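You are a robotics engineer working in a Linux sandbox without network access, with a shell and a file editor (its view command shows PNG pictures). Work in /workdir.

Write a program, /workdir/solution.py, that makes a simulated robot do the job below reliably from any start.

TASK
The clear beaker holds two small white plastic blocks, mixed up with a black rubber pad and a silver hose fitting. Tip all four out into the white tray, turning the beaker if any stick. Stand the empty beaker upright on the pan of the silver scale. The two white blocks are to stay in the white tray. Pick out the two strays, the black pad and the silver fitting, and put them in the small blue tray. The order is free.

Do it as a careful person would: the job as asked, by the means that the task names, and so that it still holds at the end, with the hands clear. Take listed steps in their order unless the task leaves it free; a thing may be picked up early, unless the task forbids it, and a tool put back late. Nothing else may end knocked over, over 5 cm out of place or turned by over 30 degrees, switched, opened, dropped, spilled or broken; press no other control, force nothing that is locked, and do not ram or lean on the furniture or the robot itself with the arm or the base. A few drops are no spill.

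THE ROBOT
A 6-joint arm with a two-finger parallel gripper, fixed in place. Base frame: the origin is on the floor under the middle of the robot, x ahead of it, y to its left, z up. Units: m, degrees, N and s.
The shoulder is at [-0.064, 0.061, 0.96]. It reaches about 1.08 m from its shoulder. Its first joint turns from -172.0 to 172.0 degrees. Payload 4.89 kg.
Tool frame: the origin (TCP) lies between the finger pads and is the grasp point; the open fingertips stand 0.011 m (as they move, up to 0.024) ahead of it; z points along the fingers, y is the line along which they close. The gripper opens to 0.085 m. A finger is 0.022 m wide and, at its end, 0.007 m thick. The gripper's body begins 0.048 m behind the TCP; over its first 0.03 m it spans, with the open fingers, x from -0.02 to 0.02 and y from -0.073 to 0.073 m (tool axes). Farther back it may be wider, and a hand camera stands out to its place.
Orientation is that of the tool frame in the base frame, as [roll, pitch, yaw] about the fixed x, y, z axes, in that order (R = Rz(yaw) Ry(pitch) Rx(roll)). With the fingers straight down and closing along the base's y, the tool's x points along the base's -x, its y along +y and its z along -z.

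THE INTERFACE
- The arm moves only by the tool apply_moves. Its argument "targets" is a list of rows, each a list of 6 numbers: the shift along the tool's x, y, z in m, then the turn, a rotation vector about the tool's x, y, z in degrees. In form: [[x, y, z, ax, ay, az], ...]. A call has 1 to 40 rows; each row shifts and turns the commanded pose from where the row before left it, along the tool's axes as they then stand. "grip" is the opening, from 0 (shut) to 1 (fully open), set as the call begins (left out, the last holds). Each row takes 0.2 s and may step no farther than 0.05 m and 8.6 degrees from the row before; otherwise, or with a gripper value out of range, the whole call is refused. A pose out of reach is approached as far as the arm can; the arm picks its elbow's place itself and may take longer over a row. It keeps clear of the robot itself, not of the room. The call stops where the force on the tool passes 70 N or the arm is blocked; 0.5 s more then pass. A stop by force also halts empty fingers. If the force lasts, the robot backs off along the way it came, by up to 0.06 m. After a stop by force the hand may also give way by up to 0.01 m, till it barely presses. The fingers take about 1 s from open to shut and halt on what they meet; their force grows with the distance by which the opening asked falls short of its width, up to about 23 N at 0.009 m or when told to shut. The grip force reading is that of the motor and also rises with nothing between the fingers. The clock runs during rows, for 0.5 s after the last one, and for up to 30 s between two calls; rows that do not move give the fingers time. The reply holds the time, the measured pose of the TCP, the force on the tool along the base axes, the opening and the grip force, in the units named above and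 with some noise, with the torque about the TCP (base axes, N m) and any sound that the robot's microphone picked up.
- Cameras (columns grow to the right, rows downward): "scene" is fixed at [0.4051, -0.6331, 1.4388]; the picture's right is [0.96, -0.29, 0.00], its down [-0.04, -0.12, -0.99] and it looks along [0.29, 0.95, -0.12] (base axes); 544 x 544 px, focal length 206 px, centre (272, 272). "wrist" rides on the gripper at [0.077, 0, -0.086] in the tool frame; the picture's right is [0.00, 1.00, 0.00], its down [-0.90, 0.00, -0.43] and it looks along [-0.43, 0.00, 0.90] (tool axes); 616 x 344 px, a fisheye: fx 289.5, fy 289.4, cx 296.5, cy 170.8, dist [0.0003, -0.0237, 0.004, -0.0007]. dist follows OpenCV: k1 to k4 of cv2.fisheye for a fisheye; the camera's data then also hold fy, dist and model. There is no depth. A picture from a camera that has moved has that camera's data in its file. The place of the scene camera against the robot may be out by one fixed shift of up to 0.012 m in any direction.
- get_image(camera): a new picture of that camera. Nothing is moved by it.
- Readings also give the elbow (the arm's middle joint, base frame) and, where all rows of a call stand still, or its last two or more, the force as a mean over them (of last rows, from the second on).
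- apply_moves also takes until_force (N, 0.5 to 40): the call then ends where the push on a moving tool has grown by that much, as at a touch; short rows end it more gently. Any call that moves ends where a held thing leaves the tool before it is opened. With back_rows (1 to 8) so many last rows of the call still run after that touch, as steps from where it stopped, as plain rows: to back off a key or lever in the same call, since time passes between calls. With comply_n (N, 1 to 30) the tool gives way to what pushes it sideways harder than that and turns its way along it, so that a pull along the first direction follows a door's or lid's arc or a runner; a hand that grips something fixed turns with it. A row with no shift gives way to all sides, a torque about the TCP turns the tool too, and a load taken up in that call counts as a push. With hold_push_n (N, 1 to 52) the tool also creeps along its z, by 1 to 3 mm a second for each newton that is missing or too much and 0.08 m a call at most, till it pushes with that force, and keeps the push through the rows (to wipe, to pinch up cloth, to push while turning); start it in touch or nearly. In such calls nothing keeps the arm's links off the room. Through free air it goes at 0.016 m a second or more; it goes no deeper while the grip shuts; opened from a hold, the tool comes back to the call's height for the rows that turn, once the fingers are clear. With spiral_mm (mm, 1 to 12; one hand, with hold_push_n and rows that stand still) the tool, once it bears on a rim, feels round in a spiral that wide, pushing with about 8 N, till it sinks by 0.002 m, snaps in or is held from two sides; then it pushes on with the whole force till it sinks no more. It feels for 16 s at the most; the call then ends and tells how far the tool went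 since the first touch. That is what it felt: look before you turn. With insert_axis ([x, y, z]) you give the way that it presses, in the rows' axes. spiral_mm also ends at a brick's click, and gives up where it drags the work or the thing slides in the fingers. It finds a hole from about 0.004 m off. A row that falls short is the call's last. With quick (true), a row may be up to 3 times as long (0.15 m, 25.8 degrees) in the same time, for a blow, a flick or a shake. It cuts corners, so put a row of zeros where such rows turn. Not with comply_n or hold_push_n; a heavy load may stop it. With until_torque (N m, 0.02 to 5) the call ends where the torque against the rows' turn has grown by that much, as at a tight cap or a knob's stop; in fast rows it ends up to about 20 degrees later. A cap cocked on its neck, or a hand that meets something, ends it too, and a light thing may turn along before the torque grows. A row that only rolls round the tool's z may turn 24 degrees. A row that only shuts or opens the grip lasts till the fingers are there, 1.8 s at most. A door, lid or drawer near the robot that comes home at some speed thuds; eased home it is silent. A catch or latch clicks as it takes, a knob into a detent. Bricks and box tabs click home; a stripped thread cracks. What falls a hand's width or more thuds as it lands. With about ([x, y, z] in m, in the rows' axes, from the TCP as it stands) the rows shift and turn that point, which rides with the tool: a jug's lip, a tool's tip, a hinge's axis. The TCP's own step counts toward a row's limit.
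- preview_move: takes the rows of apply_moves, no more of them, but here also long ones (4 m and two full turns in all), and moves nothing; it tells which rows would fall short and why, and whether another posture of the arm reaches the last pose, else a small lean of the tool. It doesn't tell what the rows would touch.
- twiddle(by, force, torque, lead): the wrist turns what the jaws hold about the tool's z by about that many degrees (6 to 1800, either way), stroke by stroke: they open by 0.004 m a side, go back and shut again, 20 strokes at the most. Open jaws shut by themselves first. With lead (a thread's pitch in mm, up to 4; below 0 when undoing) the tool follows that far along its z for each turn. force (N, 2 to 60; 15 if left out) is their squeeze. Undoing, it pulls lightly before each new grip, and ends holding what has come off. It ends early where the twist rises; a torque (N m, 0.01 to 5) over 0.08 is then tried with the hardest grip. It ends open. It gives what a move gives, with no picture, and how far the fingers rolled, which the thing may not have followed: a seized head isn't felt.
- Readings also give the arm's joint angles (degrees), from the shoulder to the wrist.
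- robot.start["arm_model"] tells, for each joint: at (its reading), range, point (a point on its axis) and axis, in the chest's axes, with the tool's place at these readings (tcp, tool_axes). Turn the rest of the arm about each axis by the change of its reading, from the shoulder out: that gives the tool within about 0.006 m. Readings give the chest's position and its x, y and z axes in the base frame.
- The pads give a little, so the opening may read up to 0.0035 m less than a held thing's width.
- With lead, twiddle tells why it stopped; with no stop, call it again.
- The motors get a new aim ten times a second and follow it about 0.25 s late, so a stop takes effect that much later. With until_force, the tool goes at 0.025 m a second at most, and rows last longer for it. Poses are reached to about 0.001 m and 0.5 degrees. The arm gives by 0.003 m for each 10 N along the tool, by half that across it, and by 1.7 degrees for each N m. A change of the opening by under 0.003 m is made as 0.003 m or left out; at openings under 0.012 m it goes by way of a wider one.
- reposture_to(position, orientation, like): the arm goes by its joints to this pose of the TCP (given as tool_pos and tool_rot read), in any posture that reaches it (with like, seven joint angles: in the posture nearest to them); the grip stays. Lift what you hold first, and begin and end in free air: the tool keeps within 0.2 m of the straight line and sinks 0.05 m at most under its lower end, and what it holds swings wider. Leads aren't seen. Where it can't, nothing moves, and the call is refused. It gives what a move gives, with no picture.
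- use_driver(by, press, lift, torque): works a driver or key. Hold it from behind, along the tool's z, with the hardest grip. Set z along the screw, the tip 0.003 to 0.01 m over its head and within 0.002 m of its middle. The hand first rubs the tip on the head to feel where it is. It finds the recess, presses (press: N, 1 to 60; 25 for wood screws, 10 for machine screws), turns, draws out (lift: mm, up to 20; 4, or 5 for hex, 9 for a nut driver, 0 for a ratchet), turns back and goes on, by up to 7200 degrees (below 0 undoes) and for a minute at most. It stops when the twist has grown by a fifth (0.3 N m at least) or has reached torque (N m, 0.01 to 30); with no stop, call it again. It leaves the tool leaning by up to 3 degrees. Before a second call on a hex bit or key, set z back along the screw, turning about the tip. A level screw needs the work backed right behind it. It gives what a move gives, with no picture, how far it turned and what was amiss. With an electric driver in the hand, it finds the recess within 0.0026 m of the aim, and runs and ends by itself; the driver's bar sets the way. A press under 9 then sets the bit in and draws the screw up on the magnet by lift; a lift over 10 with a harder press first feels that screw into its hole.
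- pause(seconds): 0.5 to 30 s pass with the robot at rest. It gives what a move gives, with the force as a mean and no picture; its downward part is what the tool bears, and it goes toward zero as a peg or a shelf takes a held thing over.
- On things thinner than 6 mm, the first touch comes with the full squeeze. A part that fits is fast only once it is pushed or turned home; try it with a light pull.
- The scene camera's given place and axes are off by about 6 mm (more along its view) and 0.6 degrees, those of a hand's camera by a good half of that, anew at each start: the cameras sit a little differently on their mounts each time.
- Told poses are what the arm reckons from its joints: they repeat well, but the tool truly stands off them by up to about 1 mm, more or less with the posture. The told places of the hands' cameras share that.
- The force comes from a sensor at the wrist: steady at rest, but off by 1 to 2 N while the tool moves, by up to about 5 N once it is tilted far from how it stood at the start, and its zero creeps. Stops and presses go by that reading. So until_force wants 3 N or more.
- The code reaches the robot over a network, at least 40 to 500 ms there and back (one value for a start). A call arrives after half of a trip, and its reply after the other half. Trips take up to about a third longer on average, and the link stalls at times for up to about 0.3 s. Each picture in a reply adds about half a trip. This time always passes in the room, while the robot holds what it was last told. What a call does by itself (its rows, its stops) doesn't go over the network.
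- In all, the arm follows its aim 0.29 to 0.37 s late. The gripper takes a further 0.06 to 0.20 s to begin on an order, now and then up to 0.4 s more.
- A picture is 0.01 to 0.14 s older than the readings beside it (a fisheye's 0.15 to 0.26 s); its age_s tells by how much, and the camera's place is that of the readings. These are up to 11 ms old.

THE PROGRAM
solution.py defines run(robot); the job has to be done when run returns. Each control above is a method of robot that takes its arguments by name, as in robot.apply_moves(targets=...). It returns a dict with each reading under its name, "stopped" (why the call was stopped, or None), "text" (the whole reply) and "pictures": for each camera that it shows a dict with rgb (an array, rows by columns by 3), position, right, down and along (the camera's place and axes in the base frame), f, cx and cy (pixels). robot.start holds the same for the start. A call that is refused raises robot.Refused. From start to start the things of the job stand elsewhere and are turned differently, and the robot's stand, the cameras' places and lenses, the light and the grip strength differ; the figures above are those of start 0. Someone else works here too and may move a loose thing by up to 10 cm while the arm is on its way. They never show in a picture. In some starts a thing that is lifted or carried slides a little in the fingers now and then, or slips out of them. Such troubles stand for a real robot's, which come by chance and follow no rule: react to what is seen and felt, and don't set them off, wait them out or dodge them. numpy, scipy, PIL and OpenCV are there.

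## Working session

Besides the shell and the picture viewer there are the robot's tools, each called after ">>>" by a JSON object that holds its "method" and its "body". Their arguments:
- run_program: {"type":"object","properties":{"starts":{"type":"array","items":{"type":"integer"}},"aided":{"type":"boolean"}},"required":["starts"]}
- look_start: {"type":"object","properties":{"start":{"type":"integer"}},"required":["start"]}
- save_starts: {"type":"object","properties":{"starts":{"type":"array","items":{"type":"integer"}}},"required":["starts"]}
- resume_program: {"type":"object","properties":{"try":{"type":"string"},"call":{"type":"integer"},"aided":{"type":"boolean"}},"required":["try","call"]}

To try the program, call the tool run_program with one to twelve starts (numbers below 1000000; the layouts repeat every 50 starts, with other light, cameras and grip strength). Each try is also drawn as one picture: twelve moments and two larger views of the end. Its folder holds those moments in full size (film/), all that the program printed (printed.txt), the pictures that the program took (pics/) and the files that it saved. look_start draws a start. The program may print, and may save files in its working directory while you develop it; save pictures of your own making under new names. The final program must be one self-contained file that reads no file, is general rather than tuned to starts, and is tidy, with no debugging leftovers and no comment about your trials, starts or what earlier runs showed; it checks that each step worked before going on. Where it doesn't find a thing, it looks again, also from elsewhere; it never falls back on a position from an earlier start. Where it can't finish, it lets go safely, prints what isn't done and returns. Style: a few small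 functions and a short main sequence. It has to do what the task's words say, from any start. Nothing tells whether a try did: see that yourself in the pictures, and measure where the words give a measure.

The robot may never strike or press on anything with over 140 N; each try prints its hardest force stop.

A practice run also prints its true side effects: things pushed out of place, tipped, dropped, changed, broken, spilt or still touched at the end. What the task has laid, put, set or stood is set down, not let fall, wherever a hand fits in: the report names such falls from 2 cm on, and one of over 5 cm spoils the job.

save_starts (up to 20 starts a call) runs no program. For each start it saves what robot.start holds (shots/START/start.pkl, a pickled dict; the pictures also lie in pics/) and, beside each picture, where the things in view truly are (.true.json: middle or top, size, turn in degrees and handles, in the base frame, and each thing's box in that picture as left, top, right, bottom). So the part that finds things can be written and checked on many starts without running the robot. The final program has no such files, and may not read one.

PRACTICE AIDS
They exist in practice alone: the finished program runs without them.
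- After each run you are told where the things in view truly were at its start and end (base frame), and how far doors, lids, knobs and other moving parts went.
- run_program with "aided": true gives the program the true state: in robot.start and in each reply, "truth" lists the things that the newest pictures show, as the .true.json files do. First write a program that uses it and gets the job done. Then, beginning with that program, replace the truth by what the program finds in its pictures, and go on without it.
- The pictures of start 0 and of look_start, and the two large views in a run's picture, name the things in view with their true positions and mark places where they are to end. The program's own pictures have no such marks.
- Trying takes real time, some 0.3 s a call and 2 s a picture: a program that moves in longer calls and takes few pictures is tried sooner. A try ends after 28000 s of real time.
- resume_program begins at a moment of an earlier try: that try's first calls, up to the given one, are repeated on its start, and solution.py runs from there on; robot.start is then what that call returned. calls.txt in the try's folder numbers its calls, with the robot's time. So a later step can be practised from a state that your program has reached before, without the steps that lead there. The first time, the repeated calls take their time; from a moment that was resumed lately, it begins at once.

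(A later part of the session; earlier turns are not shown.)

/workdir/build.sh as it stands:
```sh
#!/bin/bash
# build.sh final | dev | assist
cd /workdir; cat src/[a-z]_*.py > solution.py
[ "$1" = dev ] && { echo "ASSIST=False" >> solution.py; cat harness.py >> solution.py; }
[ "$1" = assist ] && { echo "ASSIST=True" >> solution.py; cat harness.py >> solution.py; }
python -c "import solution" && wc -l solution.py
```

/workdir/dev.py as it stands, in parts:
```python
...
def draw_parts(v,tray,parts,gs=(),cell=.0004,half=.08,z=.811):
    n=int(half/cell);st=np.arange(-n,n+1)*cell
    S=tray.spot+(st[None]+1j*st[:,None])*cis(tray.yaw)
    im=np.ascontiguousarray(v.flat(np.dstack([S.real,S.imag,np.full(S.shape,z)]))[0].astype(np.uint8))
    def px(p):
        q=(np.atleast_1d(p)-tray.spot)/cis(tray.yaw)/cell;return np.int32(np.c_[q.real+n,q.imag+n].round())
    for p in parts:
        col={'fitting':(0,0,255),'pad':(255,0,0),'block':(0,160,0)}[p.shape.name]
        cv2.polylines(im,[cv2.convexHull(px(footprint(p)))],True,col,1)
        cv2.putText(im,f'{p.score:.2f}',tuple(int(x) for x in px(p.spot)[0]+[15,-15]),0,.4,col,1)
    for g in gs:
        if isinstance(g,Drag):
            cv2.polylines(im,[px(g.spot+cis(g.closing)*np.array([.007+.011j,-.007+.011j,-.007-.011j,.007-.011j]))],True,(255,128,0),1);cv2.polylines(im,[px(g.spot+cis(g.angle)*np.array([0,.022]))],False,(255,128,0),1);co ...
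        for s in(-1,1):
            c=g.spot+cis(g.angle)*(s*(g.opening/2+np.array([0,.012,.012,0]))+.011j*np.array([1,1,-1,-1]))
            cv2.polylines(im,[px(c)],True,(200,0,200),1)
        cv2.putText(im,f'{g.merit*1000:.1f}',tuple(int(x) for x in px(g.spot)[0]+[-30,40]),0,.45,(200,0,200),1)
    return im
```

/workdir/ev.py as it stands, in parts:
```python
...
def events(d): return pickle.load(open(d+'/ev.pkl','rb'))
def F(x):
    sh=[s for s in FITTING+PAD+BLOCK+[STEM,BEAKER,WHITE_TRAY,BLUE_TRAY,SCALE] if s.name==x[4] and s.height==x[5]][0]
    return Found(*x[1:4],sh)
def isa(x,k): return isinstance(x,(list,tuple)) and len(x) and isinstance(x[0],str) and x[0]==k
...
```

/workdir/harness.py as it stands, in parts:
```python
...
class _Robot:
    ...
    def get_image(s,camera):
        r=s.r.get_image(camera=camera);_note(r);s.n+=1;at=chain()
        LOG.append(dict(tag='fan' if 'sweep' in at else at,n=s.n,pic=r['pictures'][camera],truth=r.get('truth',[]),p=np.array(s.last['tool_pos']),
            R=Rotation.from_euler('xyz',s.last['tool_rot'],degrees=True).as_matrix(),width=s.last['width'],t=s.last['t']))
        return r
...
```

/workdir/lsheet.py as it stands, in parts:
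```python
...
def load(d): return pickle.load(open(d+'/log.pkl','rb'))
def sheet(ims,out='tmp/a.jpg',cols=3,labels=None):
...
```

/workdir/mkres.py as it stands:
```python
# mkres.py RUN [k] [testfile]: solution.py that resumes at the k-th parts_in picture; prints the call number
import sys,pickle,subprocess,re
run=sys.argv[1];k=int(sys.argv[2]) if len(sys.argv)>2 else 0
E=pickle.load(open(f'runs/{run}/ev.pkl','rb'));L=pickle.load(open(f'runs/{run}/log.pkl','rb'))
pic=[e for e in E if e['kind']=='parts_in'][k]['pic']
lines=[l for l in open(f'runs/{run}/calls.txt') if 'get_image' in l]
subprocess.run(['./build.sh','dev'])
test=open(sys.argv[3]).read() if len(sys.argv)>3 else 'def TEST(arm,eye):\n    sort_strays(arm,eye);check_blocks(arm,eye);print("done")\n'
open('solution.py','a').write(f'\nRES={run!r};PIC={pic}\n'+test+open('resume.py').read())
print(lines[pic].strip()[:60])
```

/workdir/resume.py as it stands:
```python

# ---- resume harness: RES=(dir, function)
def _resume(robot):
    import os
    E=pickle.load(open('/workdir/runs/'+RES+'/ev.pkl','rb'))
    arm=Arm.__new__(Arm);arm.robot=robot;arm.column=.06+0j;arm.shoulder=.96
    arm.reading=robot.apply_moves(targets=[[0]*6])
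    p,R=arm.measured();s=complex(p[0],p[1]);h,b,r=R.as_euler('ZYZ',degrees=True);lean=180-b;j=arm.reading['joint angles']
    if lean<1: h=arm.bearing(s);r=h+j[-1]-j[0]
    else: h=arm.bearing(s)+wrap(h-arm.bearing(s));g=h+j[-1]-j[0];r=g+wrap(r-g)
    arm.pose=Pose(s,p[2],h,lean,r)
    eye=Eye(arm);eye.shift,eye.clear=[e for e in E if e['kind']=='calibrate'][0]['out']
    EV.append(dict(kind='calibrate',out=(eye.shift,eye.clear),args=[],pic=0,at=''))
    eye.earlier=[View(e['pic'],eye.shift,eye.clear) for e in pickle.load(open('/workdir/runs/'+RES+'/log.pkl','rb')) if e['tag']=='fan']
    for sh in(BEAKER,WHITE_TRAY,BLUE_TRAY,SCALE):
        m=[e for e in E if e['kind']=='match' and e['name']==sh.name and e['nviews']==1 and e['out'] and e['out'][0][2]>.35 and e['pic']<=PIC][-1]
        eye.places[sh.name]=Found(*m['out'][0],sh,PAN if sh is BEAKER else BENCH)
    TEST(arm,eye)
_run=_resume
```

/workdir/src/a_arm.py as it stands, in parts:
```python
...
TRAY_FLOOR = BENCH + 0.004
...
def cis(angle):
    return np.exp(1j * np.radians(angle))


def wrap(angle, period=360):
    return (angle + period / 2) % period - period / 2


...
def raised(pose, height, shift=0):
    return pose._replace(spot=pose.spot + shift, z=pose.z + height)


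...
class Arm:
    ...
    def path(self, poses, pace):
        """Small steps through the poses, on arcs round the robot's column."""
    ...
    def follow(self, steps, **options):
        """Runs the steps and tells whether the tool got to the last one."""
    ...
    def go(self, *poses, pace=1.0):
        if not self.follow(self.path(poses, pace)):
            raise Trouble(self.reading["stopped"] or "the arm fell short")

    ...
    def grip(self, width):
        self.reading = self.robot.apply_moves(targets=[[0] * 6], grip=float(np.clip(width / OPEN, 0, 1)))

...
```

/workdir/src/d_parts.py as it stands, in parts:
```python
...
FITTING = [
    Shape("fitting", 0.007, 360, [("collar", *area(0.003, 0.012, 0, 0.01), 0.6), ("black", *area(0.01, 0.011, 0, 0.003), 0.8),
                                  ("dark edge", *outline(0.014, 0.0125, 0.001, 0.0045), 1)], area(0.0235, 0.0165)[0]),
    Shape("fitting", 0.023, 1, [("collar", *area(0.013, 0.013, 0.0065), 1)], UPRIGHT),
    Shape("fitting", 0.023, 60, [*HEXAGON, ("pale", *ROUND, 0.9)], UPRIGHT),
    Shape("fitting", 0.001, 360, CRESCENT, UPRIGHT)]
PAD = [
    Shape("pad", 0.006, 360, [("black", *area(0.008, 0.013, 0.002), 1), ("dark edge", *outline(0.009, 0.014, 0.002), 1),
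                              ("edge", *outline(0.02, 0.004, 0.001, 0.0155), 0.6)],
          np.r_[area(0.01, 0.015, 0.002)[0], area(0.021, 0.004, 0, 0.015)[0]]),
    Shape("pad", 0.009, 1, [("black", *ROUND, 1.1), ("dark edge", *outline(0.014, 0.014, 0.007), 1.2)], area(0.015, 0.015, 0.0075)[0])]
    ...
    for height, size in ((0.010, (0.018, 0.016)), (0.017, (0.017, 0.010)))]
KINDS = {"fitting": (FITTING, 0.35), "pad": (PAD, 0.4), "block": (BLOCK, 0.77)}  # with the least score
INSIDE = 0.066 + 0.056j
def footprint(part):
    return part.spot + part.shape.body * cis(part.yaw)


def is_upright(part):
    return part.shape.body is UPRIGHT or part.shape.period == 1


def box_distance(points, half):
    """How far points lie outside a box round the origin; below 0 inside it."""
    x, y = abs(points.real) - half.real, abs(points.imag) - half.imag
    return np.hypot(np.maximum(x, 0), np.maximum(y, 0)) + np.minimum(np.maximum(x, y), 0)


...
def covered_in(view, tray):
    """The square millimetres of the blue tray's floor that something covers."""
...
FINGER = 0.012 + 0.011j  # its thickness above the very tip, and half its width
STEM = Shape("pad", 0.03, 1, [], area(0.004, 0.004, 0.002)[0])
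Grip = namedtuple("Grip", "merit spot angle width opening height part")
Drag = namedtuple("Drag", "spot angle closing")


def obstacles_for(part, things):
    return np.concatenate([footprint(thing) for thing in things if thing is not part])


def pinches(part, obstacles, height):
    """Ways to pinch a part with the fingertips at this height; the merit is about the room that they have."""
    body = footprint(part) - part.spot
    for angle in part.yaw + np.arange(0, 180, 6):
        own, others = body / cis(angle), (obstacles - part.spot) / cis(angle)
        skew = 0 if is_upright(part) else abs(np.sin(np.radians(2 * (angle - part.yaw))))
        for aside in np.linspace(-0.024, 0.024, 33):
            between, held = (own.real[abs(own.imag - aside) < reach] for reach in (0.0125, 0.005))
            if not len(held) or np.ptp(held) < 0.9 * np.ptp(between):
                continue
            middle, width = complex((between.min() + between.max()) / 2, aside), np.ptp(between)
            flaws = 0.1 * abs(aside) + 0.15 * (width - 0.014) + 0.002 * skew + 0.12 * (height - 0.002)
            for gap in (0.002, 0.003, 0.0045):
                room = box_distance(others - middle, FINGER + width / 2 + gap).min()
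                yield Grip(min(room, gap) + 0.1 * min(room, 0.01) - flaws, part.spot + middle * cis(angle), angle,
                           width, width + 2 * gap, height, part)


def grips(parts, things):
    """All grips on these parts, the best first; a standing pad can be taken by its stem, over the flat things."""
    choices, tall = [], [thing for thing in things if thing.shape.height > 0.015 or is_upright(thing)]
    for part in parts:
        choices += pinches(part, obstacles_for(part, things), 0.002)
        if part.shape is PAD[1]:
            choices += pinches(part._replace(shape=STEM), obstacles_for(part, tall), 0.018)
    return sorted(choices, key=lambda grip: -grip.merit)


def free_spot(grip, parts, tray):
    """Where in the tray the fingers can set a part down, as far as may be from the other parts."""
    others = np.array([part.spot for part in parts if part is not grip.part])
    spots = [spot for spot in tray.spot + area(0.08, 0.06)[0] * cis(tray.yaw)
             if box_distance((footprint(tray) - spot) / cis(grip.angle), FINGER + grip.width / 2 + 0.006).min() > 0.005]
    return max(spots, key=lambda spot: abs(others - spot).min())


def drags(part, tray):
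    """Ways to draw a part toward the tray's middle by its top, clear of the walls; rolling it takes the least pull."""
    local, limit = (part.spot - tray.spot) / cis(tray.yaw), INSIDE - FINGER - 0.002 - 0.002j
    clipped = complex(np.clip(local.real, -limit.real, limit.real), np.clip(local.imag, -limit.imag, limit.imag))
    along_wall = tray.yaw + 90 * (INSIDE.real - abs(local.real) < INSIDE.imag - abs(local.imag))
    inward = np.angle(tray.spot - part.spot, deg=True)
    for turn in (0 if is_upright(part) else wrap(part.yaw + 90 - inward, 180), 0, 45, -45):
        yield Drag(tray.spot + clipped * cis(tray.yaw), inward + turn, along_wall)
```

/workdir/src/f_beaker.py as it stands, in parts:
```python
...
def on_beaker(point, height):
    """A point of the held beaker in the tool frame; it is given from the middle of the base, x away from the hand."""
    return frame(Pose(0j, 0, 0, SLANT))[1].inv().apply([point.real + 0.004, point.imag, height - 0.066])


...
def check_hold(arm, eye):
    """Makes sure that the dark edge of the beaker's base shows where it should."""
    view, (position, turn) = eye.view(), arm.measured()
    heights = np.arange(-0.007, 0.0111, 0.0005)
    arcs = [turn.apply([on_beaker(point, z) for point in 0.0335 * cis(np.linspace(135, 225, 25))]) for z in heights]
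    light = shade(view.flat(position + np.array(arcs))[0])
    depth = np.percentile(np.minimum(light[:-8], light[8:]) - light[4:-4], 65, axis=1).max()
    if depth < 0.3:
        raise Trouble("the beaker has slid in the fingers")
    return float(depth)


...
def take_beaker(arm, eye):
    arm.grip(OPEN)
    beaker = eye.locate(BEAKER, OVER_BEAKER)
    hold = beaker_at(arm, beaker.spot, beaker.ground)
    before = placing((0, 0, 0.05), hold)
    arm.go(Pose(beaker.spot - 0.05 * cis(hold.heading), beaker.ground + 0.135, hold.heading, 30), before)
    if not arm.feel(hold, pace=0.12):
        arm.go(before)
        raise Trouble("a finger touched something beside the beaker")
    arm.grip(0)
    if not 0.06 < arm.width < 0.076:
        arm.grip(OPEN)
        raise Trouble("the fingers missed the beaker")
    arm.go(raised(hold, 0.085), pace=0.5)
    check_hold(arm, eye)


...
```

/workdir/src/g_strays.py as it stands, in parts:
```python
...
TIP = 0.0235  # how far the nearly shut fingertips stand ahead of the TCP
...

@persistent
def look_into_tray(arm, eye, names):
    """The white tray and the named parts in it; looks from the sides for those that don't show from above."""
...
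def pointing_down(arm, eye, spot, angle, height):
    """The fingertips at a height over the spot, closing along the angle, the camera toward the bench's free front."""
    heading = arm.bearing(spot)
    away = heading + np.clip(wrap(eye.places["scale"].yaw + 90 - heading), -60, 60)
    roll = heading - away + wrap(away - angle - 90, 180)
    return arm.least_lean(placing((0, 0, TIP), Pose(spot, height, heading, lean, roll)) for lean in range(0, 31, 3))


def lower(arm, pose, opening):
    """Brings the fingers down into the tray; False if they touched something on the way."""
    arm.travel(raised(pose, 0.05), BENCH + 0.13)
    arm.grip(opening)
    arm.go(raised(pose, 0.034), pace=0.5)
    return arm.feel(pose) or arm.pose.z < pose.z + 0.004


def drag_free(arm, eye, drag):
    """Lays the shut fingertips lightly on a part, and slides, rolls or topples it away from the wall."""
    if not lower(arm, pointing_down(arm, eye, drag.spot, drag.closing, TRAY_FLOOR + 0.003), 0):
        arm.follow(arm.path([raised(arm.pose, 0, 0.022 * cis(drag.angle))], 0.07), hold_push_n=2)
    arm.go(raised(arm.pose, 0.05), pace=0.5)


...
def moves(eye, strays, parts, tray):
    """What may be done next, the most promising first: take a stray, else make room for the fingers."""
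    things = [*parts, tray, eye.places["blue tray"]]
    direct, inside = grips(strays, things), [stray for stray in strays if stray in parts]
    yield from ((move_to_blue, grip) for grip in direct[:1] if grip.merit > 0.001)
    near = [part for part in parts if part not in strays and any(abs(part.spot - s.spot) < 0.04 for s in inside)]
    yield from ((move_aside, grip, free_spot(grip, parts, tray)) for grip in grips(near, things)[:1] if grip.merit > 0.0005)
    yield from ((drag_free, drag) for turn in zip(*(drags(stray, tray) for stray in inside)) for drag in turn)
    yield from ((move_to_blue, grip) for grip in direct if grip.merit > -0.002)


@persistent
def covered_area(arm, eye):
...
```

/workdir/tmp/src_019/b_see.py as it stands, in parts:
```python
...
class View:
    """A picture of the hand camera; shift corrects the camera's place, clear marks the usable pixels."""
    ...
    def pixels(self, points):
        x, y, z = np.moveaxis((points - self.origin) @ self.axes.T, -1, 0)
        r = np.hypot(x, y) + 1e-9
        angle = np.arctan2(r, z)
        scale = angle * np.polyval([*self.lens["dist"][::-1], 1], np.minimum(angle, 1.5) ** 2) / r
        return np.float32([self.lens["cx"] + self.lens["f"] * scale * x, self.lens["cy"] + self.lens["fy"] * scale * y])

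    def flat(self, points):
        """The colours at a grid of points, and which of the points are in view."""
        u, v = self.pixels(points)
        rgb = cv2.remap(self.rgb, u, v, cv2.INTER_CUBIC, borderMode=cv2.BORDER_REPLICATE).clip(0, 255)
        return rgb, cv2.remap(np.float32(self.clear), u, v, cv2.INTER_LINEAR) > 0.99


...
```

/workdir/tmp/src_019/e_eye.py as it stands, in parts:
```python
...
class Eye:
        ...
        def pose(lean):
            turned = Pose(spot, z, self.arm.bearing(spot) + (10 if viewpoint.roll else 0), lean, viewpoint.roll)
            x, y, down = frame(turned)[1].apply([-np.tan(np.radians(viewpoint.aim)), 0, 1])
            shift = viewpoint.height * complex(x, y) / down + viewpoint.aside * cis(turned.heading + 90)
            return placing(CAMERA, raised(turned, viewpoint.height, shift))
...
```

View /workdir/tmp/a.jpg

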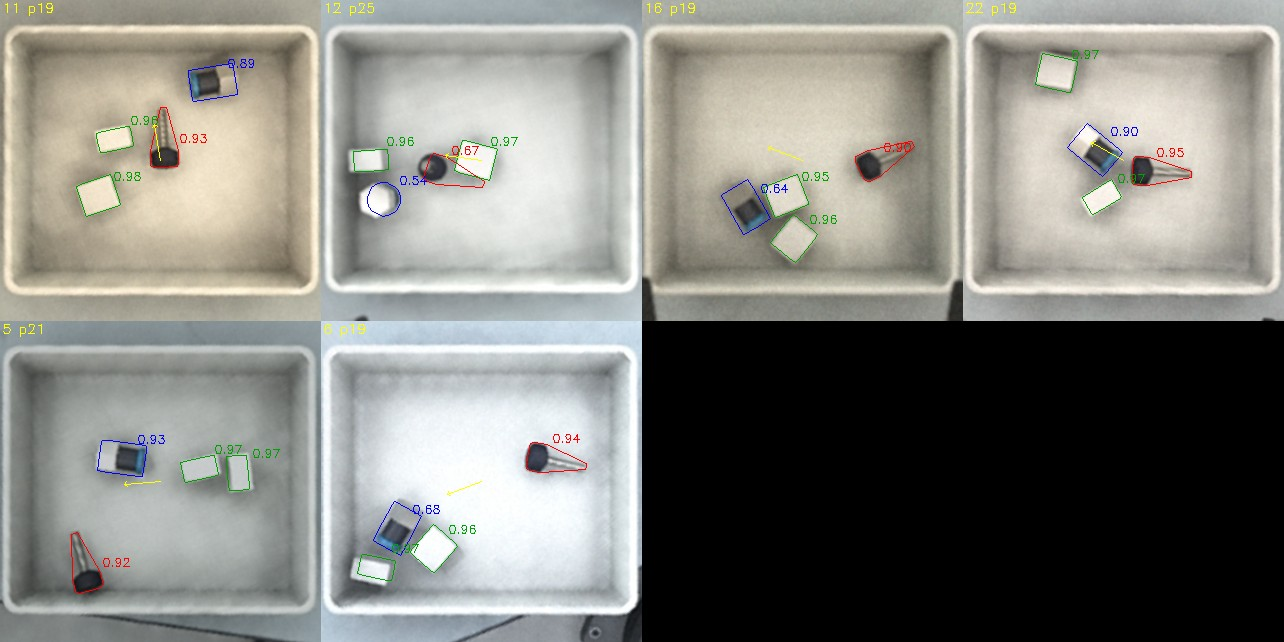

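```bash
cd /workdir && cat > t_hold.py <<'E'
from ev import *
ims=[];lab=[]
for d in sys.argv[1:]:
    E=events(d);L=load(d);cal=[e for e in E if e['kind']=='calibrate'][0]['out']
    for e in E:
        if e['kind']=='check_hold':
            p=L[e['pic']+1];v=View(p['pic'],*cal);im=np.ascontiguousarray(p['pic']['rgb'])
            for z in(-.007,.011):
                u=v.pixels(p['p']+np.array([on_beaker(q,z) for q in .0335*cis(np.linspace(135,225,5))])@p['R'].T)
                for a,b in u.T: cv2.circle(im,(round(a),round(b)),1,(255,0,0),-1)
            ims.append(cv2.resize(im[:,170:430],None,fx=1.2,fy=1.2));lab.append(d[5:]+' '+str(e['out'])[:4])
sheet(ims,'tmp/a.jpg',5,lab)
E
python t_hold.py runs/021_start12 runs/021_start5 runs/021_start16; cp tmp/a.jpg tmp/b.jpg; python ev.py p runs/021_start6 >/dev/null; cat t_blue2.py
```

```text
from ev import *
for d in sorted(glob.glob('runs/00[78]_*')+glob.glob('runs/01[03]_*')+glob.glob('runs/017*')):
    E=events(d);L=load(d);cal=[e for e in E if e['kind']=='calibrate'][0]['out'];o=[]
    for e in E:
        if e['kind']=='match' and e['name']=='blue tray' and e['nviews']==1 and e['out'] and e['out'][0][2]>.45:
            o.append(len(covered_in(View(L[e['pic']]['pic'],*cal),Found(*e['out'][0],BLUE_TRAY))))
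    print(d[5:],*o[:12],end=' | ')
```

View /workdir/tmp/b.jpg

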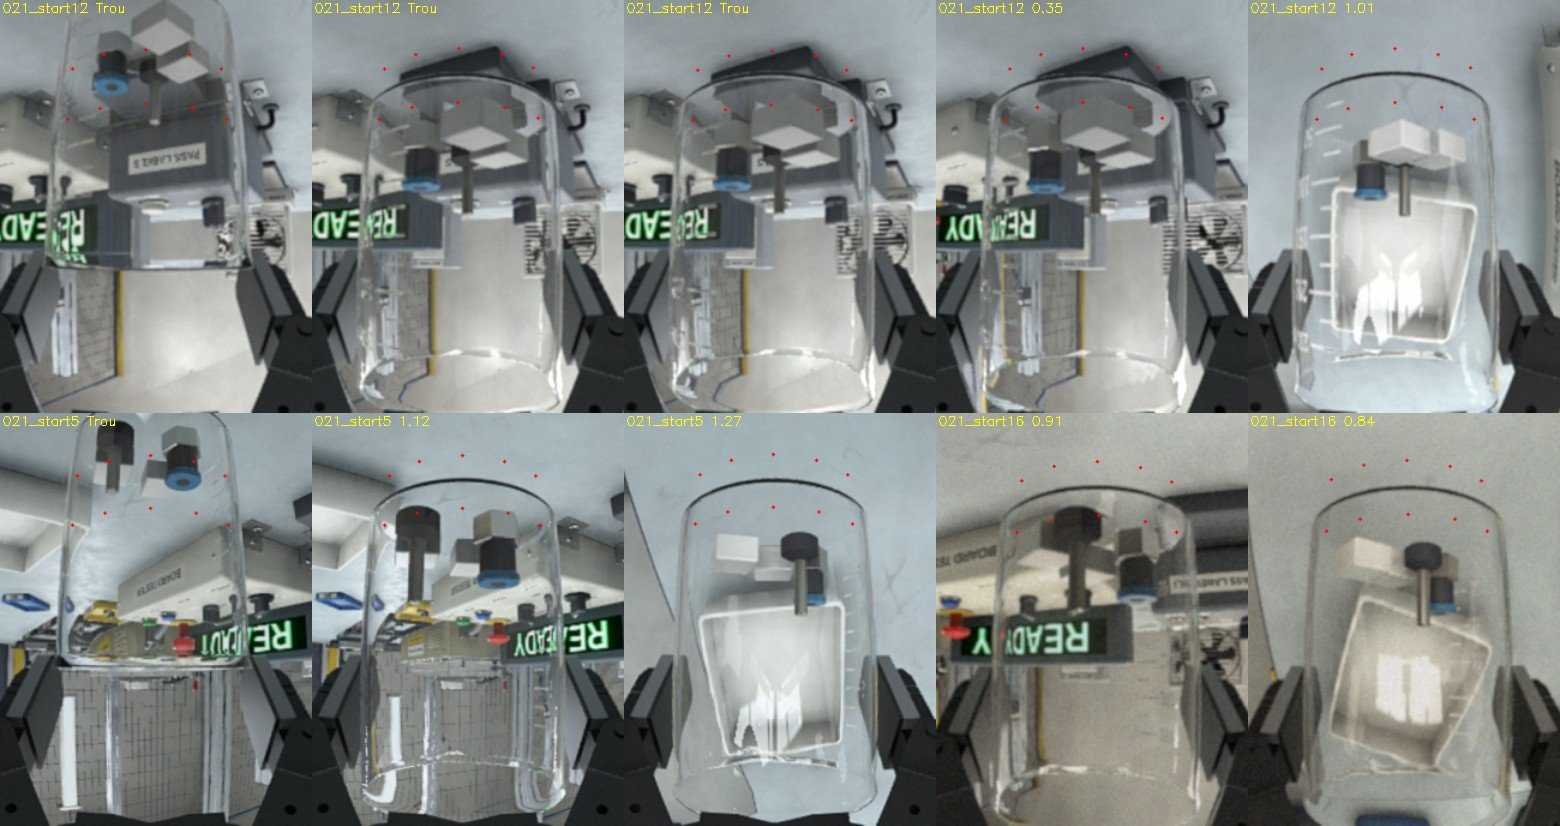

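View /workdir/tmp/a.jpg

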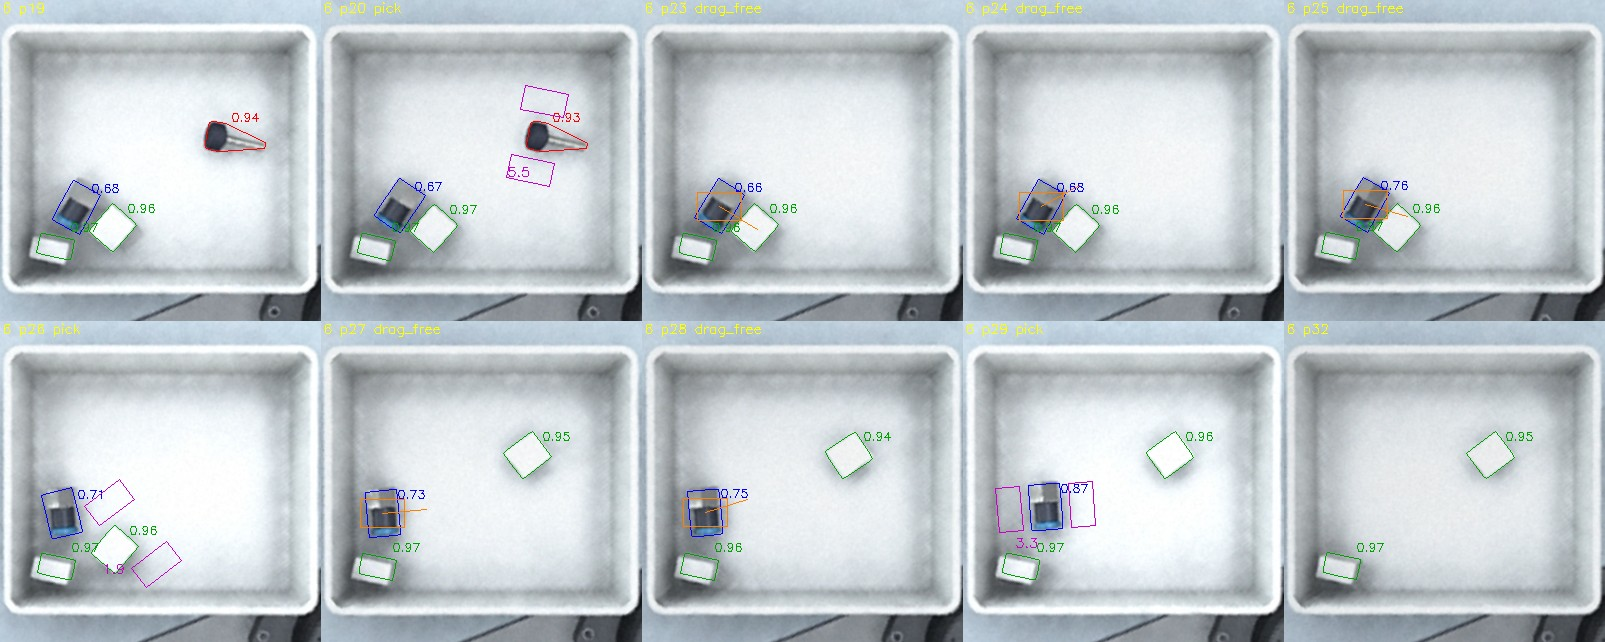

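```bash
cd /workdir && cat > t_dr.py <<'E'
from ev import *
for d in sys.argv[1:]:
    E=events(d)
    for i,e in enumerate(E):
        if e['kind']=='drag_free':
            g=Drag(*[x for x in e['args'] if isa(x,'Drag')][0][1:])
            M=[x for x in E[i:] if x['kind']=='move' and 'drag_free' in x['at']]
            k=[j for j,x in enumerate(M) if 'hold_push_n' in x['opt']]
            if not k: continue
            air,p,q=M[k[0]-2:k[0]+1]
            P=[[x for x in E[:i] if x['kind']=='parts_in'][-1],[x for x in E[i:] if x['kind']=='parts_in'][0]]
            tr=[F([y for y in x['args'] if isa(y,'Found')][0]).spot for x in P]
            a=min(P[0]['out'],key=lambda x:abs(x[1]-g.spot));b=[x for x in P[1]['out'] if x[4]==a[4]]
            u=cis(g.angle);f=lambda m:np.round([(complex(*m['ft_force'][:2])/u).real,m['ft_force'][2]],1)
            print(d[5:],a[4][0],round(a[5]*1e3),'off-axis %.0f'%abs(wrap(g.angle-a[2],180)),'tip %.1f'%((p['tool_pos'][2]-TIP-TRAY_FLOOR)*1e3),'F',f(air),f(p),f(q),'dz %.1f'%((q['tool_pos'][2]-p['tool_pos'][2])*1e3),'tray %.0f'%(((tr[1]-tr[0])/u).real*1e3),'part',np.round((b[0][1]-tr[1]-a[1]+tr[0])/u*1e3) if b else None)
E
python t_dr.py runs/019_* runs/021_* runs/018_* runs/017_*
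```

```text
019_start15 f 7 off-axis 31 tip 14.5 F [1.  0.4] [0.8 0.9] [-0.4  3.2] dz -0.1 tray 0 part (20+0j)
019_start15 p 6 off-axis 71 tip 15.6 F [0.8 0.3] [0.4 1.3] [0.4 2.2] dz 0.0 tray 1 part (12-1j)
019_start16 f 7 off-axis 39 tip 17.7 F [0.  0.3] [-0.5  0.6] [-1.4  2.3] dz 0.3 tray 0 part (-1+1j)
019_start16 f 7 off-axis 2 tip 13.4 F [-0.2 -0.2] [-0.6  0.7] [-0.5  0.1] dz 0.2 tray 7 part (2+1j)
019_start16 f 7 off-axis 53 tip 13.7 F [-0.4 -0.3] [-0.4  0.4] [-1.8  2.3] dz 0.1 tray 10 part (3+0j)
019_start16 f 7 off-axis 53 tip 13.6 F [-0.4  0.2] [-0.6  0.8] [-0.3  0.4] dz 0.1 tray 8 part (2+0j)
019_start19 f 7 off-axis 1 tip 14.1 F [ 0.6 -0.4] [0.2 0. ] [-1.8  2.5] dz 0.0 tray 11 part (1+0j)
019_start19 p 6 off-axis 81 tip 15.1 F [ 0.4 -0.7] [0.5 0.4] [-0.5  4.1] dz 0.1 tray 0 part (11+5j)
019_start22 f 23 off-axis 12 tip 23.3 F [-0.5  0.2] [-0.5  0.9] [-1.8  2.5] dz -0.1 tray 0 part None
019_start4 f 7 off-axis 10 tip 13.8 F [0.1 0.2] [0.1 0.9] [-1.4  2.8] dz 0.1 tray 10 part (4+1j)
021_start16 f 7 off-axis 90 tip 13.7 F [-0.2  0.4] [0.1 1.1] [-1.   2.6] dz -0.1 tray 0 part (22+0j)
021_start6 f 7 off-axis 90 tip 14.2 F [0.1 0.7] [-0.5  1.5] [-0.3  0.7] dz -2.4 tray 0 part 0j
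021_start6 f 7 off-axis 31 tip 14.3 F [0.2 0.5] [-0.1  1.3] [-1.2  2.7] dz 0.0 tray 7 part (2-0j)
021_start6 f 7 off-axis 76 tip 14.3 F [0.2 0.5] [-0.4  0.8] [-0.6  0.4] dz -1.4 tray 3 part (-11-3j)
021_start6 f 7 off-axis 90 tip 14.2 F [-0.2  0.8] [0.1 0.8] [-1.1  3.8] dz 0.6 tray 7 part (1-0j)
021_start6 f 7 off-axis 77 tip 14.2 F [0.2 0.8] [0.4 1.3] [-0.6  0.4] dz 0.1 tray 3 part (10+0j)
018_start18 f 7 off-axis 8 tip 13.0 F [-0.2 -0.5] [-0.3  0.4] [-1.7  2.6] dz -0.2 tray 0 part (23-0j)
017_start19 f 23 off-axis 81 tip 23.2 F [ 0.1 -0.3] [-0.1  0.6] [-0.9  2.2] dz 0.0 tray -0 part (22+0j)
```

```bash
cd /workdir && cat > tmp/test_d2.py <<'E'
def TEST(arm,eye):
    def tr():
        r=arm.robot.get_image(camera='wrist');T={t['name']:t for t in r['truth'] if 'centre' in t}
        return [(complex(*T[k]['centre'][:2]),T[k]['centre'][2],T[k]['yaw']) if k in T else (np.nan,np.nan,np.nan) for k in('hose fitting','weighing tray')]
    for push,mode in((2,'roll'),(2,'axial'),(6,'axial')):
        tray,parts=look_into_tray(arm,eye,['fitting']);f=parts[0]
        d=next(drags(f,tray));a=d.angle
        if mode=='axial': a=f.yaw+180*(abs(wrap(f.yaw-np.angle(tray.spot-f.spot,deg=True)))>90)
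        lower(arm,pointing_down(arm,eye,d.spot,d.closing,TRAY_FLOOR+.003),0)
        p0=arm.pose;t0=tr();print(push,mode,'tip %.1f'%((p0.z-TIP-TRAY_FLOOR)*1e3),'off',np.round((d.spot-f.spot)/cis(f.yaw)*1e3,1),'closing-axis',round(wrap(d.closing-f.yaw,180)),t0[0][1:])
        for k in range(5):
            arm.follow(arm.path([raised(arm.pose._replace(z=arm.reading['tool_pos'][2]),0,.004*cis(a))],.03),hold_push_n=push)
            t=tr();F=arm.reading['ft_force']
            print(' F %.1f %.1f dz %.1f'%((complex(*F[:2])/cis(a)).real,F[2],(arm.reading['tool_pos'][2]-p0.z)*1e3),'part',np.round((t[0][0]-t0[0][0])/cis(a)*1e3,1),'z %.1f'%((t[0][1]-TRAY_FLOOR)*1e3),'tray',np.round((t[1][0]-t0[1][0])/cis(a)*1e3,1))
        arm.go(raised(arm.pose,.05),pace=.5)
E
python mkres.py 019_start16 5 tmp/test_d2.py
```

```text
966 solution.py
139 381.5 s get_image
```

>>> {"method": "resume_program", "body": {"try": "019_start16", "call": 139, "aided": true}}

```text
start 16: the program ran to its end; ended at 520 s after 66 calls; force stops 0; side effects: none; picture: runs/022_start16/film.png
truly, at the start (base frame, m): lab beaker middle [0.588, 0.085, 0.847], turned 123.0 degrees; weighing tray middle [0.548, -0.296, 0.817], turned 68.0 degrees; bench scale pan top [0.828, 0.335, 0.818], turned -90.0 degrees; weighing tray top [0.548, -0.296, 0.804], turned 68.0 degrees; spacer tray middle [0.528, -0.543, 0.807], turned 84.0 degrees
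truly, at the end (base frame, m): lab beaker middle [0.83, 0.335, 0.865], turned 144.0 degrees; weighing tray middle [0.52, -0.271, 0.817], turned 66.0 degrees; guide block middle [0.561, -0.301, 0.812], turned 55.0 degrees; weighing tray top [0.52, -0.271, 0.804], turned 66.0 degrees; guide block middle [0.542, -0.303, 0.813], turned -60.0 degrees; spare clamp pad middle [0.548, -0.545, 0.809], turned -149.0 degrees; spacer tray middle [0.528, -0.543, 0.807], turned 84.0 degrees; hose fitting middle [0.53, -0.328, 0.811], turned 64.0 degrees; plug-in relay middle [0.755, -0.395, 0.81], turned 90.0 degrees; relay tray middle [0.77, -0.42, 0.809], turned 90.0 degrees; plug-in relay middle [0.785, -0.445, 0.81], turned 90.0 degrees; reset button middle [0.755, -0.145, 0.86], slid to -0.0 (shut 0.0, open 0.004); empty-socket board middle [0.77, -0.59, 0.81], turned 90.0 degrees; rework tray middle [0.77, -0.65, 0.811], turned 90.0 degrees
truly, parts that move: start button slides from 0 (shut) to 4 (open) mm: -0 at the start, -0 to -0 on the way, -0 at the end; tester power switch turns from 0 (shut) to 60 (open) degrees: 60 at the start, 60 to 60 on the way, 60 at the end; mode dial turns from 0 (shut) to 120 (open) degrees: 0 at the start, 0 to 0 on the way, 0 at the end; emergency stop button slides from 0 (shut) to 8 (open) mm: 0 at the start, 0 to 0 on the way, 0 at the end; printer switch turns from 0 (shut) to 60 (open) degrees: 60 at the start, 60 to 60 on the way, 60 at the end; bench scale tare button slides from 0 (shut) to 2 (open) mm: -0 at the start, -0 to -0 on the way, -0 at the end; alcohol dispenser dish slides from 0 (shut) to 12 (open) mm: -0 at the start, -0 to -0 on the way, -0 at the end; ioniser switch turns from 0 (shut) to 60 (open) degrees: 0 at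 the start, 0 to 0 on the way, 0 at the end
2 roll tip 13.5 off (-0.1+1j) closing-axis 4 (nan, nan)
 F -1.4 2.6 dz 0.2 part (nan+nanj) z 7.0 tray (2.2+0j)
 F -1.3 2.7 dz 0.2 part (nan+nanj) z 7.0 tray (4.5+0j)
 F -0.6 2.4 dz 0.2 part (nan+nanj) z 7.0 tray (5.8-0.4j)
 F -1.7 2.6 dz 0.0 part (nan+nanj) z 7.0 tray (6.7+0.1j)
 F -1.6 2.5 dz 0.1 part (nan+nanj) z 7.0 tray (8.1-0.4j)
2 axial tip 13.7 off 0j closing-axis 6 (0.811, 64.0)
 F -1.7 3.1 dz -0.2 part (3.1+0.5j) z 7.0 tray (2.7-0.8j)
 F -1.8 1.8 dz -0.1 part (5.8-0.3j) z 7.0 tray (3.6-0.3j)
 F -1.6 2.6 dz -0.1 part (8.5+1.1j) z 7.0 tray (5.8-0.3j)
 F -1.7 2.6 dz 0.1 part (11.2+0.3j) z 7.0 tray (8.1-0.2j)
 F -1.7 2.4 dz 0.0 part (12.9+1.3j) z 7.0 tray (9.4-0.6j)
6 axial tip 13.8 off 0j closing-axis 3 (0.811, 64.0)
 F -2.7 6.0 dz -0.1 part (2.2-0j) z 7.0 tray (2.2-0j)
 F -3.0 6.6 dz -0.1 part (8.9-0.1j) z 7.0 tray (8.5+0.8j)
 F -2.8 6.4 dz -0.4 part (12.1+0.4j) z 7.0 tray (11.2-0.1j)
 F -2.6 6.0 dz -0.3 part (16.5+0.3j) z 7.0 tray (15.7-0.1j)
 F -2.5 4.9 dz -0.1 part (21.5-0.6j) z 7.0 tray (20.1-0.2j)
```

```bash
cd /workdir
cat > tmp/test_d2.py <<'E'
def TEST(arm,eye):
    def see():
        tray,parts=look_into_tray(arm,eye,['fitting']);return tray,parts[0]
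    tray,f=see()
    for mode in('roll','roll','back','pinch'):
        inward=np.angle(tray.spot-f.spot,deg=True);a=inward+wrap(f.yaw+90-inward,180)+180*(mode=='back')
        C=[(f.spot+s*cis(f.yaw)+b*cis(a),o,s,b) for s,o in((.007,0),(-.0075,.016))[mode=='pinch':] for b in np.arange(-.005,.0081,.001)]
        room=lambda c:box_distance((footprint(tray)-c[0])/cis(f.yaw),FINGER+c[1]/2).min()
        c=max(C,key=lambda c:min(room(c),.001))
        lower(arm,pointing_down(arm,eye,c[0],f.yaw,TRAY_FLOOR+.003),c[1]);z=arm.pose.z
        print(mode,c[1:],'room %.1f'%(room(c)*1e3),'tip %.1f'%((z-TIP-TRAY_FLOOR)*1e3),end=' ')
        if mode=='pinch':
            arm.grip(0);print('w',arm.width,end=' ');arm.follow(arm.path([raised(arm.pose,0,.022*cis(a))],.1));print('w',arm.width,end=' ');arm.grip(.02)
        else: arm.follow(arm.path([raised(arm.pose,0,.026*cis(a))],.07),hold_push_n=2)
        print('F',arm.reading['ft_force'],'dz %.1f'%((arm.reading['tool_pos'][2]-z)*1e3),end=' ')
        arm.go(raised(arm.pose,.05),pace=.5)
        t2,f2=see();print('part',np.round(((f2.spot-t2.spot)-(f.spot-tray.spot))/cis(a)*1e3),'tray %.0f'%(abs(t2.spot-tray.spot)*1e3));tray,f=t2,f2
E
python mkres.py 019_start16 5 tmp/test_d2.py
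```

```text
966 solution.py
139 381.5 s get_image
```

>>> {"method": "resume_program", "body": {"try": "019_start16", "call": 139}}

```text
start 16: the program ran to its end; ended at 548 s after 55 calls; force stops 0; side effects: none; picture: runs/023_start16/film.png
truly, at the start (base frame, m): lab beaker middle [0.588, 0.085, 0.847], turned 123.0 degrees; weighing tray middle [0.548, -0.296, 0.817], turned 68.0 degrees; bench scale pan top [0.828, 0.335, 0.818], turned -90.0 degrees; weighing tray top [0.548, -0.296, 0.804], turned 68.0 degrees; spacer tray middle [0.528, -0.543, 0.807], turned 84.0 degrees
truly, at the end (base frame, m): lab beaker middle [0.83, 0.335, 0.865], turned 144.0 degrees; weighing tray middle [0.547, -0.286, 0.817], turned 68.0 degrees; guide block middle [0.594, -0.304, 0.812], turned 68.0 degrees; weighing tray top [0.547, -0.286, 0.804], turned 68.0 degrees; guide block middle [0.58, -0.301, 0.813], turned -36.0 degrees; spare clamp pad middle [0.548, -0.545, 0.809], turned -149.0 degrees; spacer tray middle [0.528, -0.543, 0.807], turned 84.0 degrees; hose fitting middle [0.574, -0.32, 0.811], turned 59.0 degrees; start button middle [0.755, -0.203, 0.86], slid to -0.0 (shut 0.0, open 0.004); reset button middle [0.755, -0.145, 0.86], slid to -0.0 (shut 0.0, open 0.004); plug-in relay middle [0.755, -0.395, 0.81], turned 90.0 degrees; relay tray middle [0.77, -0.42, 0.809], turned 90.0 degrees; emergency stop button middle [0.82, -0.195, 0.878], slid to 0.0 (shut 0.0, open 0.008); plug-in relay middle [0.785, -0.445, 0.81], turned 90.0 degrees; mode dial middle [0.78, -0.07, 0.864], turned to 0.0 degrees (shut 0.0, open 120.0); tester power switch middle [0.78, -0.002, 0.864], turned to 60.0 degrees (shut 0.0, open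 60.0)
truly, parts that move: start button slides from 0 (shut) to 4 (open) mm: -0 at the start, -0 to -0 on the way, -0 at the end; reset button slides from 0 (shut) to 4 (open) mm: -0 at the start, -0 to -0 on the way, -0 at the end; emergency stop button slides from 0 (shut) to 8 (open) mm: 0 at the start, 0 to 0 on the way, 0 at the end; mode dial turns from 0 (shut) to 120 (open) degrees: 0 at the start, 0 to 0 on the way, 0 at the end; tester power switch turns from 0 (shut) to 60 (open) degrees: 60 at the start, 60 to 60 on the way, 60 at the end
roll (0.016, -0.0075, np.float64(-0.001)) room 1.0 tip 12.9 F [-0.9, -0.7, 2.5] dz 0.2 part (16-1j) tray 1
roll (0.016, -0.0075, np.float64(-0.005)) room 4.9 tip 13.0 F [1.0, -0.9, 2.0] dz 0.3 part (16+1j) tray 2
back (0.016, -0.0075, np.float64(-0.005)) room 2.5 tip 18.0 F [0.6, -0.4, 0.2] dz -5.5 part (-0-1j) tray 0
pinch (0.016, -0.0075, np.float64(-0.005)) room 4.8 tip 13.2 w 0.0 w 0.0 F [0.4, -0.6, -0.2] dz 0.5 part (-1-0j) tray 6
```

```bash
cd /workdir && python - <<'E'
p='src/d_parts.py';s=open(p).read()
s=s.replace('Drag = namedtuple("Drag", "spot angle closing")','Drag = namedtuple("Drag", "spot angle closing opening")')
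old=s[s.index("def obstacles_for"):s.index("def pinches")]
s=s.replace(old,'''def obstacles_for(part, things, tall=False):
    return np.concatenate([footprint(thing) for thing in things
                           if thing is not part and (not tall or thing.shape.height > 0.015 or is_upright(thing))])


''')
s=s.replace("    choices, tall = [], [thing for thing in things if thing.shape.height > 0.015 or is_upright(thing)]\n","    choices = []\n")
s=s.replace("obstacles_for(part, tall), 0.018)","obstacles_for(part, things, tall=True), 0.018)")
old=s[s.index("def drags("):]
new='''def rolls(fitting, obstacles, angle):
    """Ways to roll a lying fitting with a fingertip on its round end only, for it would slip on the hexagon."""
    for along, opening in ((0.007, 0), (-0.0075, 0.016)):
        for spot in fitting.spot + along * cis(fitting.yaw) + np.arange(-0.005, 0.009, 0.001) * cis(angle):
            if box_distance((obstacles - spot) / cis(fitting.yaw), FINGER + opening / 2).min() > 0.0005:
                yield Drag(spot, angle, fitting.yaw, opening)


def drags(part, things, tray):
    """Ways to draw a part toward the tray's middle by its top, with the fingertips clear of the walls."""
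    inward = np.angle(tray.spot - part.spot, deg=True)
    rolling = inward if is_upright(part) else inward + wrap(part.yaw + 90 - inward, 180)
    if part.shape is FITTING[0]:
        yield from list(rolls(part, obstacles_for(part, things, tall=True), rolling))[:1]
    local, limit = (part.spot - tray.spot) / cis(tray.yaw), INSIDE - FINGER - 0.002 - 0.002j
    clipped = complex(np.clip(local.real, -limit.real, limit.real), np.clip(local.imag, -limit.imag, limit.imag))
    along_wall = tray.yaw + 90 * (INSIDE.real - abs(local.real) < INSIDE.imag - abs(local.imag))
    for angle in (rolling, inward, inward + 45, inward - 45):
        yield Drag(tray.spot + clipped * cis(tray.yaw), angle, along_wall, 0)
'''
s=s.replace(old,new);open(p,'w').write(s)
p='src/g_strays.py';s=open(p).read()
s=s.replace("TRAY_FLOOR + 0.003), 0):","TRAY_FLOOR + 0.003), drag.opening):").replace("0.022 * cis(drag.angle)","0.025 * cis(drag.angle)").replace("Lays the shut fingertips lightly","Lays a fingertip lightly")
s=s.replace("drags(stray, tray)","drags(stray, things, tray)")
open(p,'w').write(s)
p='src/f_beaker.py';s=open(p).read()
s=s.replace("    arm.go(raised(hold, 0.085), pace=0.5)\n","    arm.go(raised(hold, 0.085), raised(hold, 0.12)._replace(lean=25), pace=0.5)\n")
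s=s.replace('"""Makes sure that the dark edge of the beaker\'s base shows where it should."""','"""Makes sure that the dark edge of the tilted beaker\'s base shows against the bench where it should."""')
open(p,'w').write(s)
E
sed -i "s/g.spot+cis(g.closing)\*np.array(\[.007+.011j,-.007+.011j,-.007-.011j,.007-.011j\])/g.spot+cis(g.closing)*((.007+g.opening\/2)*np.array([1,-1,-1,1])+.011j*np.array([1,1,-1,-1]))/" dev.py
sed -i 's/^Drag = namedtuple("Drag", "spot angle closing opening")/Drag = namedtuple("Drag", "spot angle closing opening", defaults=[0])/; s/angle, along_wall, 0)/angle, along_wall)/' src/d_parts.py
cat > t_bl.py <<'E'
from ev import *
ims=[];lab=[]
for d in sys.argv[1:]:
    E=events(d);L=load(d);cal=[e for e in E if e['kind']=='calibrate'][0]['out']
    for e in E:
        if e['kind']=='covered_in':
            tray=F([x for x in e['args'] if isa(x,'Found')][0]);v=View(L[e['pic']]['pic'],*cal);c=covered_in(v,tray)
            s=tray.spot+(np.arange(-90,90)[None]+1j*np.arange(-150,150)[:,None])*.0004*cis(tray.yaw)
            im=np.ascontiguousarray(np.uint8(v.flat(np.dstack([s.real,s.imag,np.full(s.shape,.809)]))[0]))
            for q in (c-tray.spot)/cis(tray.yaw)/.0004: im[round(q.imag)+150,round(q.real)+90]=(255,0,0)
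            ims.append(im);lab.append(f"{d.split('start')[1]} {len(c)}")
sheet(ims,'tmp/a.jpg',8,lab)
E
python t_bl.py runs/021_*
```

```text
(no output)
```

View /workdir/tmp/a.jpg

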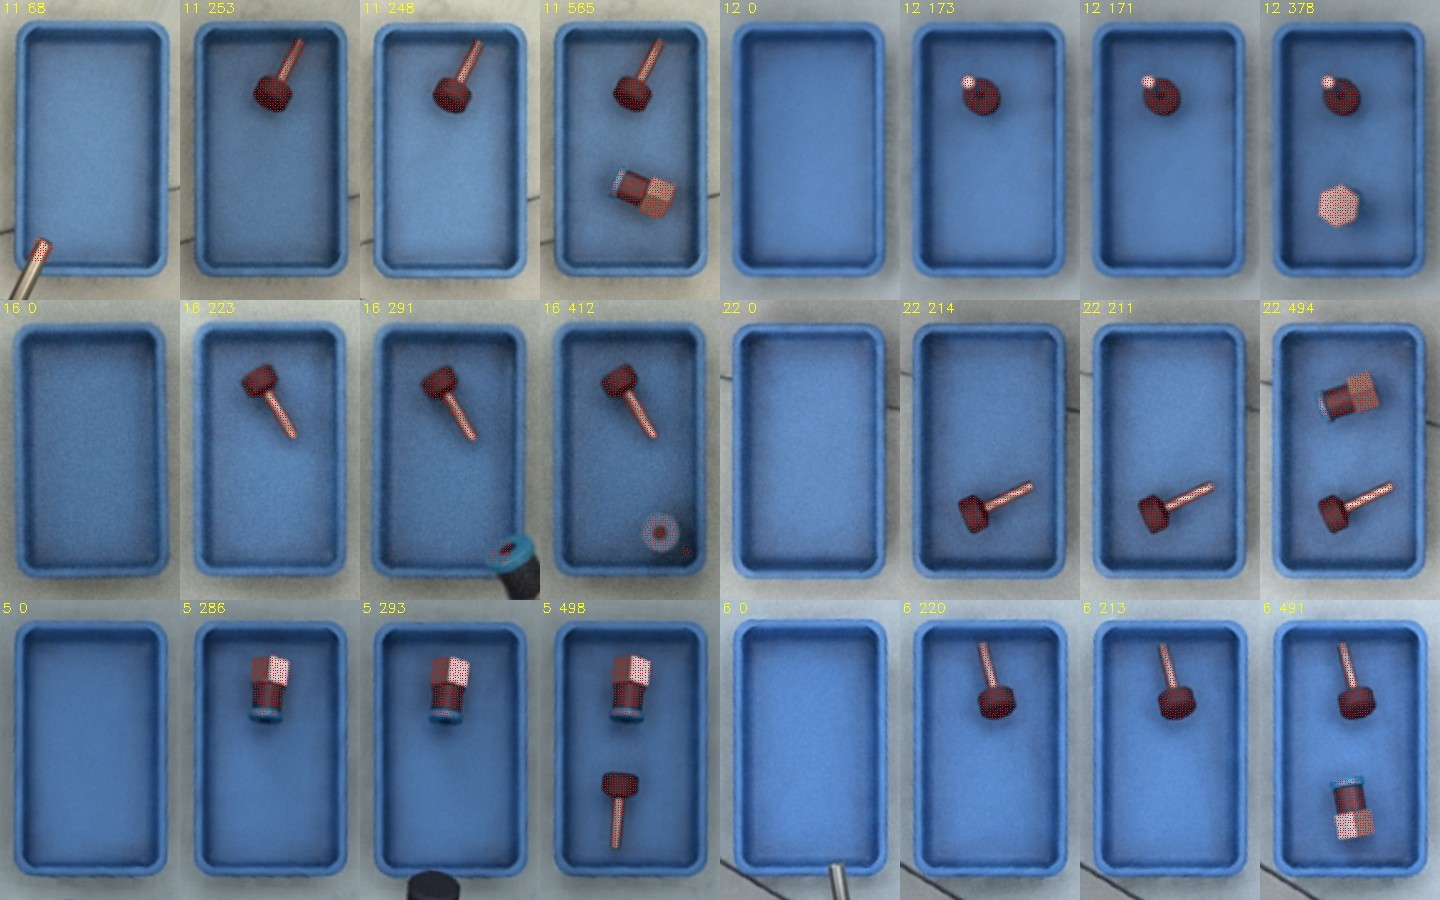

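```bash
cd /workdir && cat > t_moved.py <<'E'
from ev import *
for d in sorted(glob.glob('runs/0*')):
    try: E=events(d)
    except Exception: continue
    last={}
    for e in E:
        if e['kind']=='match' and e['nviews']==1 and e['out'] and e['out'][0][2]>.45:
            s=e['out'][0][0];n=e['name']
            if n in last and .02<abs(s-last[n])<.2: print(d,n,'%.0f'%(abs(s-last[n])*1e3),'pic',e['pic'],e['at'])
            last[n]=s
E
python t_moved.py
python - <<'E'
p='src/d_parts.py';s=open(p).read()
old=s[s.index("def grips("):s.index("def free_spot")]
s=s.replace(old,'''def grips(part, things):
    """All grips on a part, the best first; a standing pad can be taken by its stem, over the flat things."""
    choices = list(pinches(part, obstacles_for(part, things), 0.002))
    if part.shape is PAD[1]:
        choices += pinches(part._replace(shape=STEM), obstacles_for(part, things, tall=True), 0.018)
    return sorted(choices, key=lambda grip: -grip.merit)


def best_grips(parts, things, least):
    """The best grip on each of the parts that has a good enough one."""
    best = [grips(part, things)[0] for part in parts]
    return sorted((grip for grip in best if grip.merit > least), key=lambda grip: -grip.merit)


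''')
s=s.replace('"pad": (PAD, 0.4)','"pad": (PAD, 0.5)')
open(p,'w').write(s)
p='src/g_strays.py';s=open(p).read()
old=s[s.index("    things = [*parts, tray"):s.index("@persistent\ndef covered_area")]
s=s.replace(old,'''    things = [*parts, tray, eye.places["blue tray"]]
    inside = [stray for stray in strays if stray in parts]
    near = [part for part in parts if part not in strays and any(abs(part.spot - s.spot) < 0.04 for s in inside)]
    yield from ((move_to_blue, grip) for grip in best_grips(strays, things, 0.001))
    yield from ((move_aside, grip, free_spot(grip, parts, tray)) for grip in best_grips(near, things, 0.0005))
    yield from ((drag_free, drag) for turn in zip(*(drags(stray, things, tray) for stray in inside)) for drag in turn)
    yield from ((move_to_blue, grip) for stray in strays for grip in grips(stray, things) if grip.merit > -0.002)


''')
open(p,'w').write(s)
E
./build.sh dev
```

```text
runs/008_start1 white tray 25 pic 24 sort_strays/locate
982 solution.py
```

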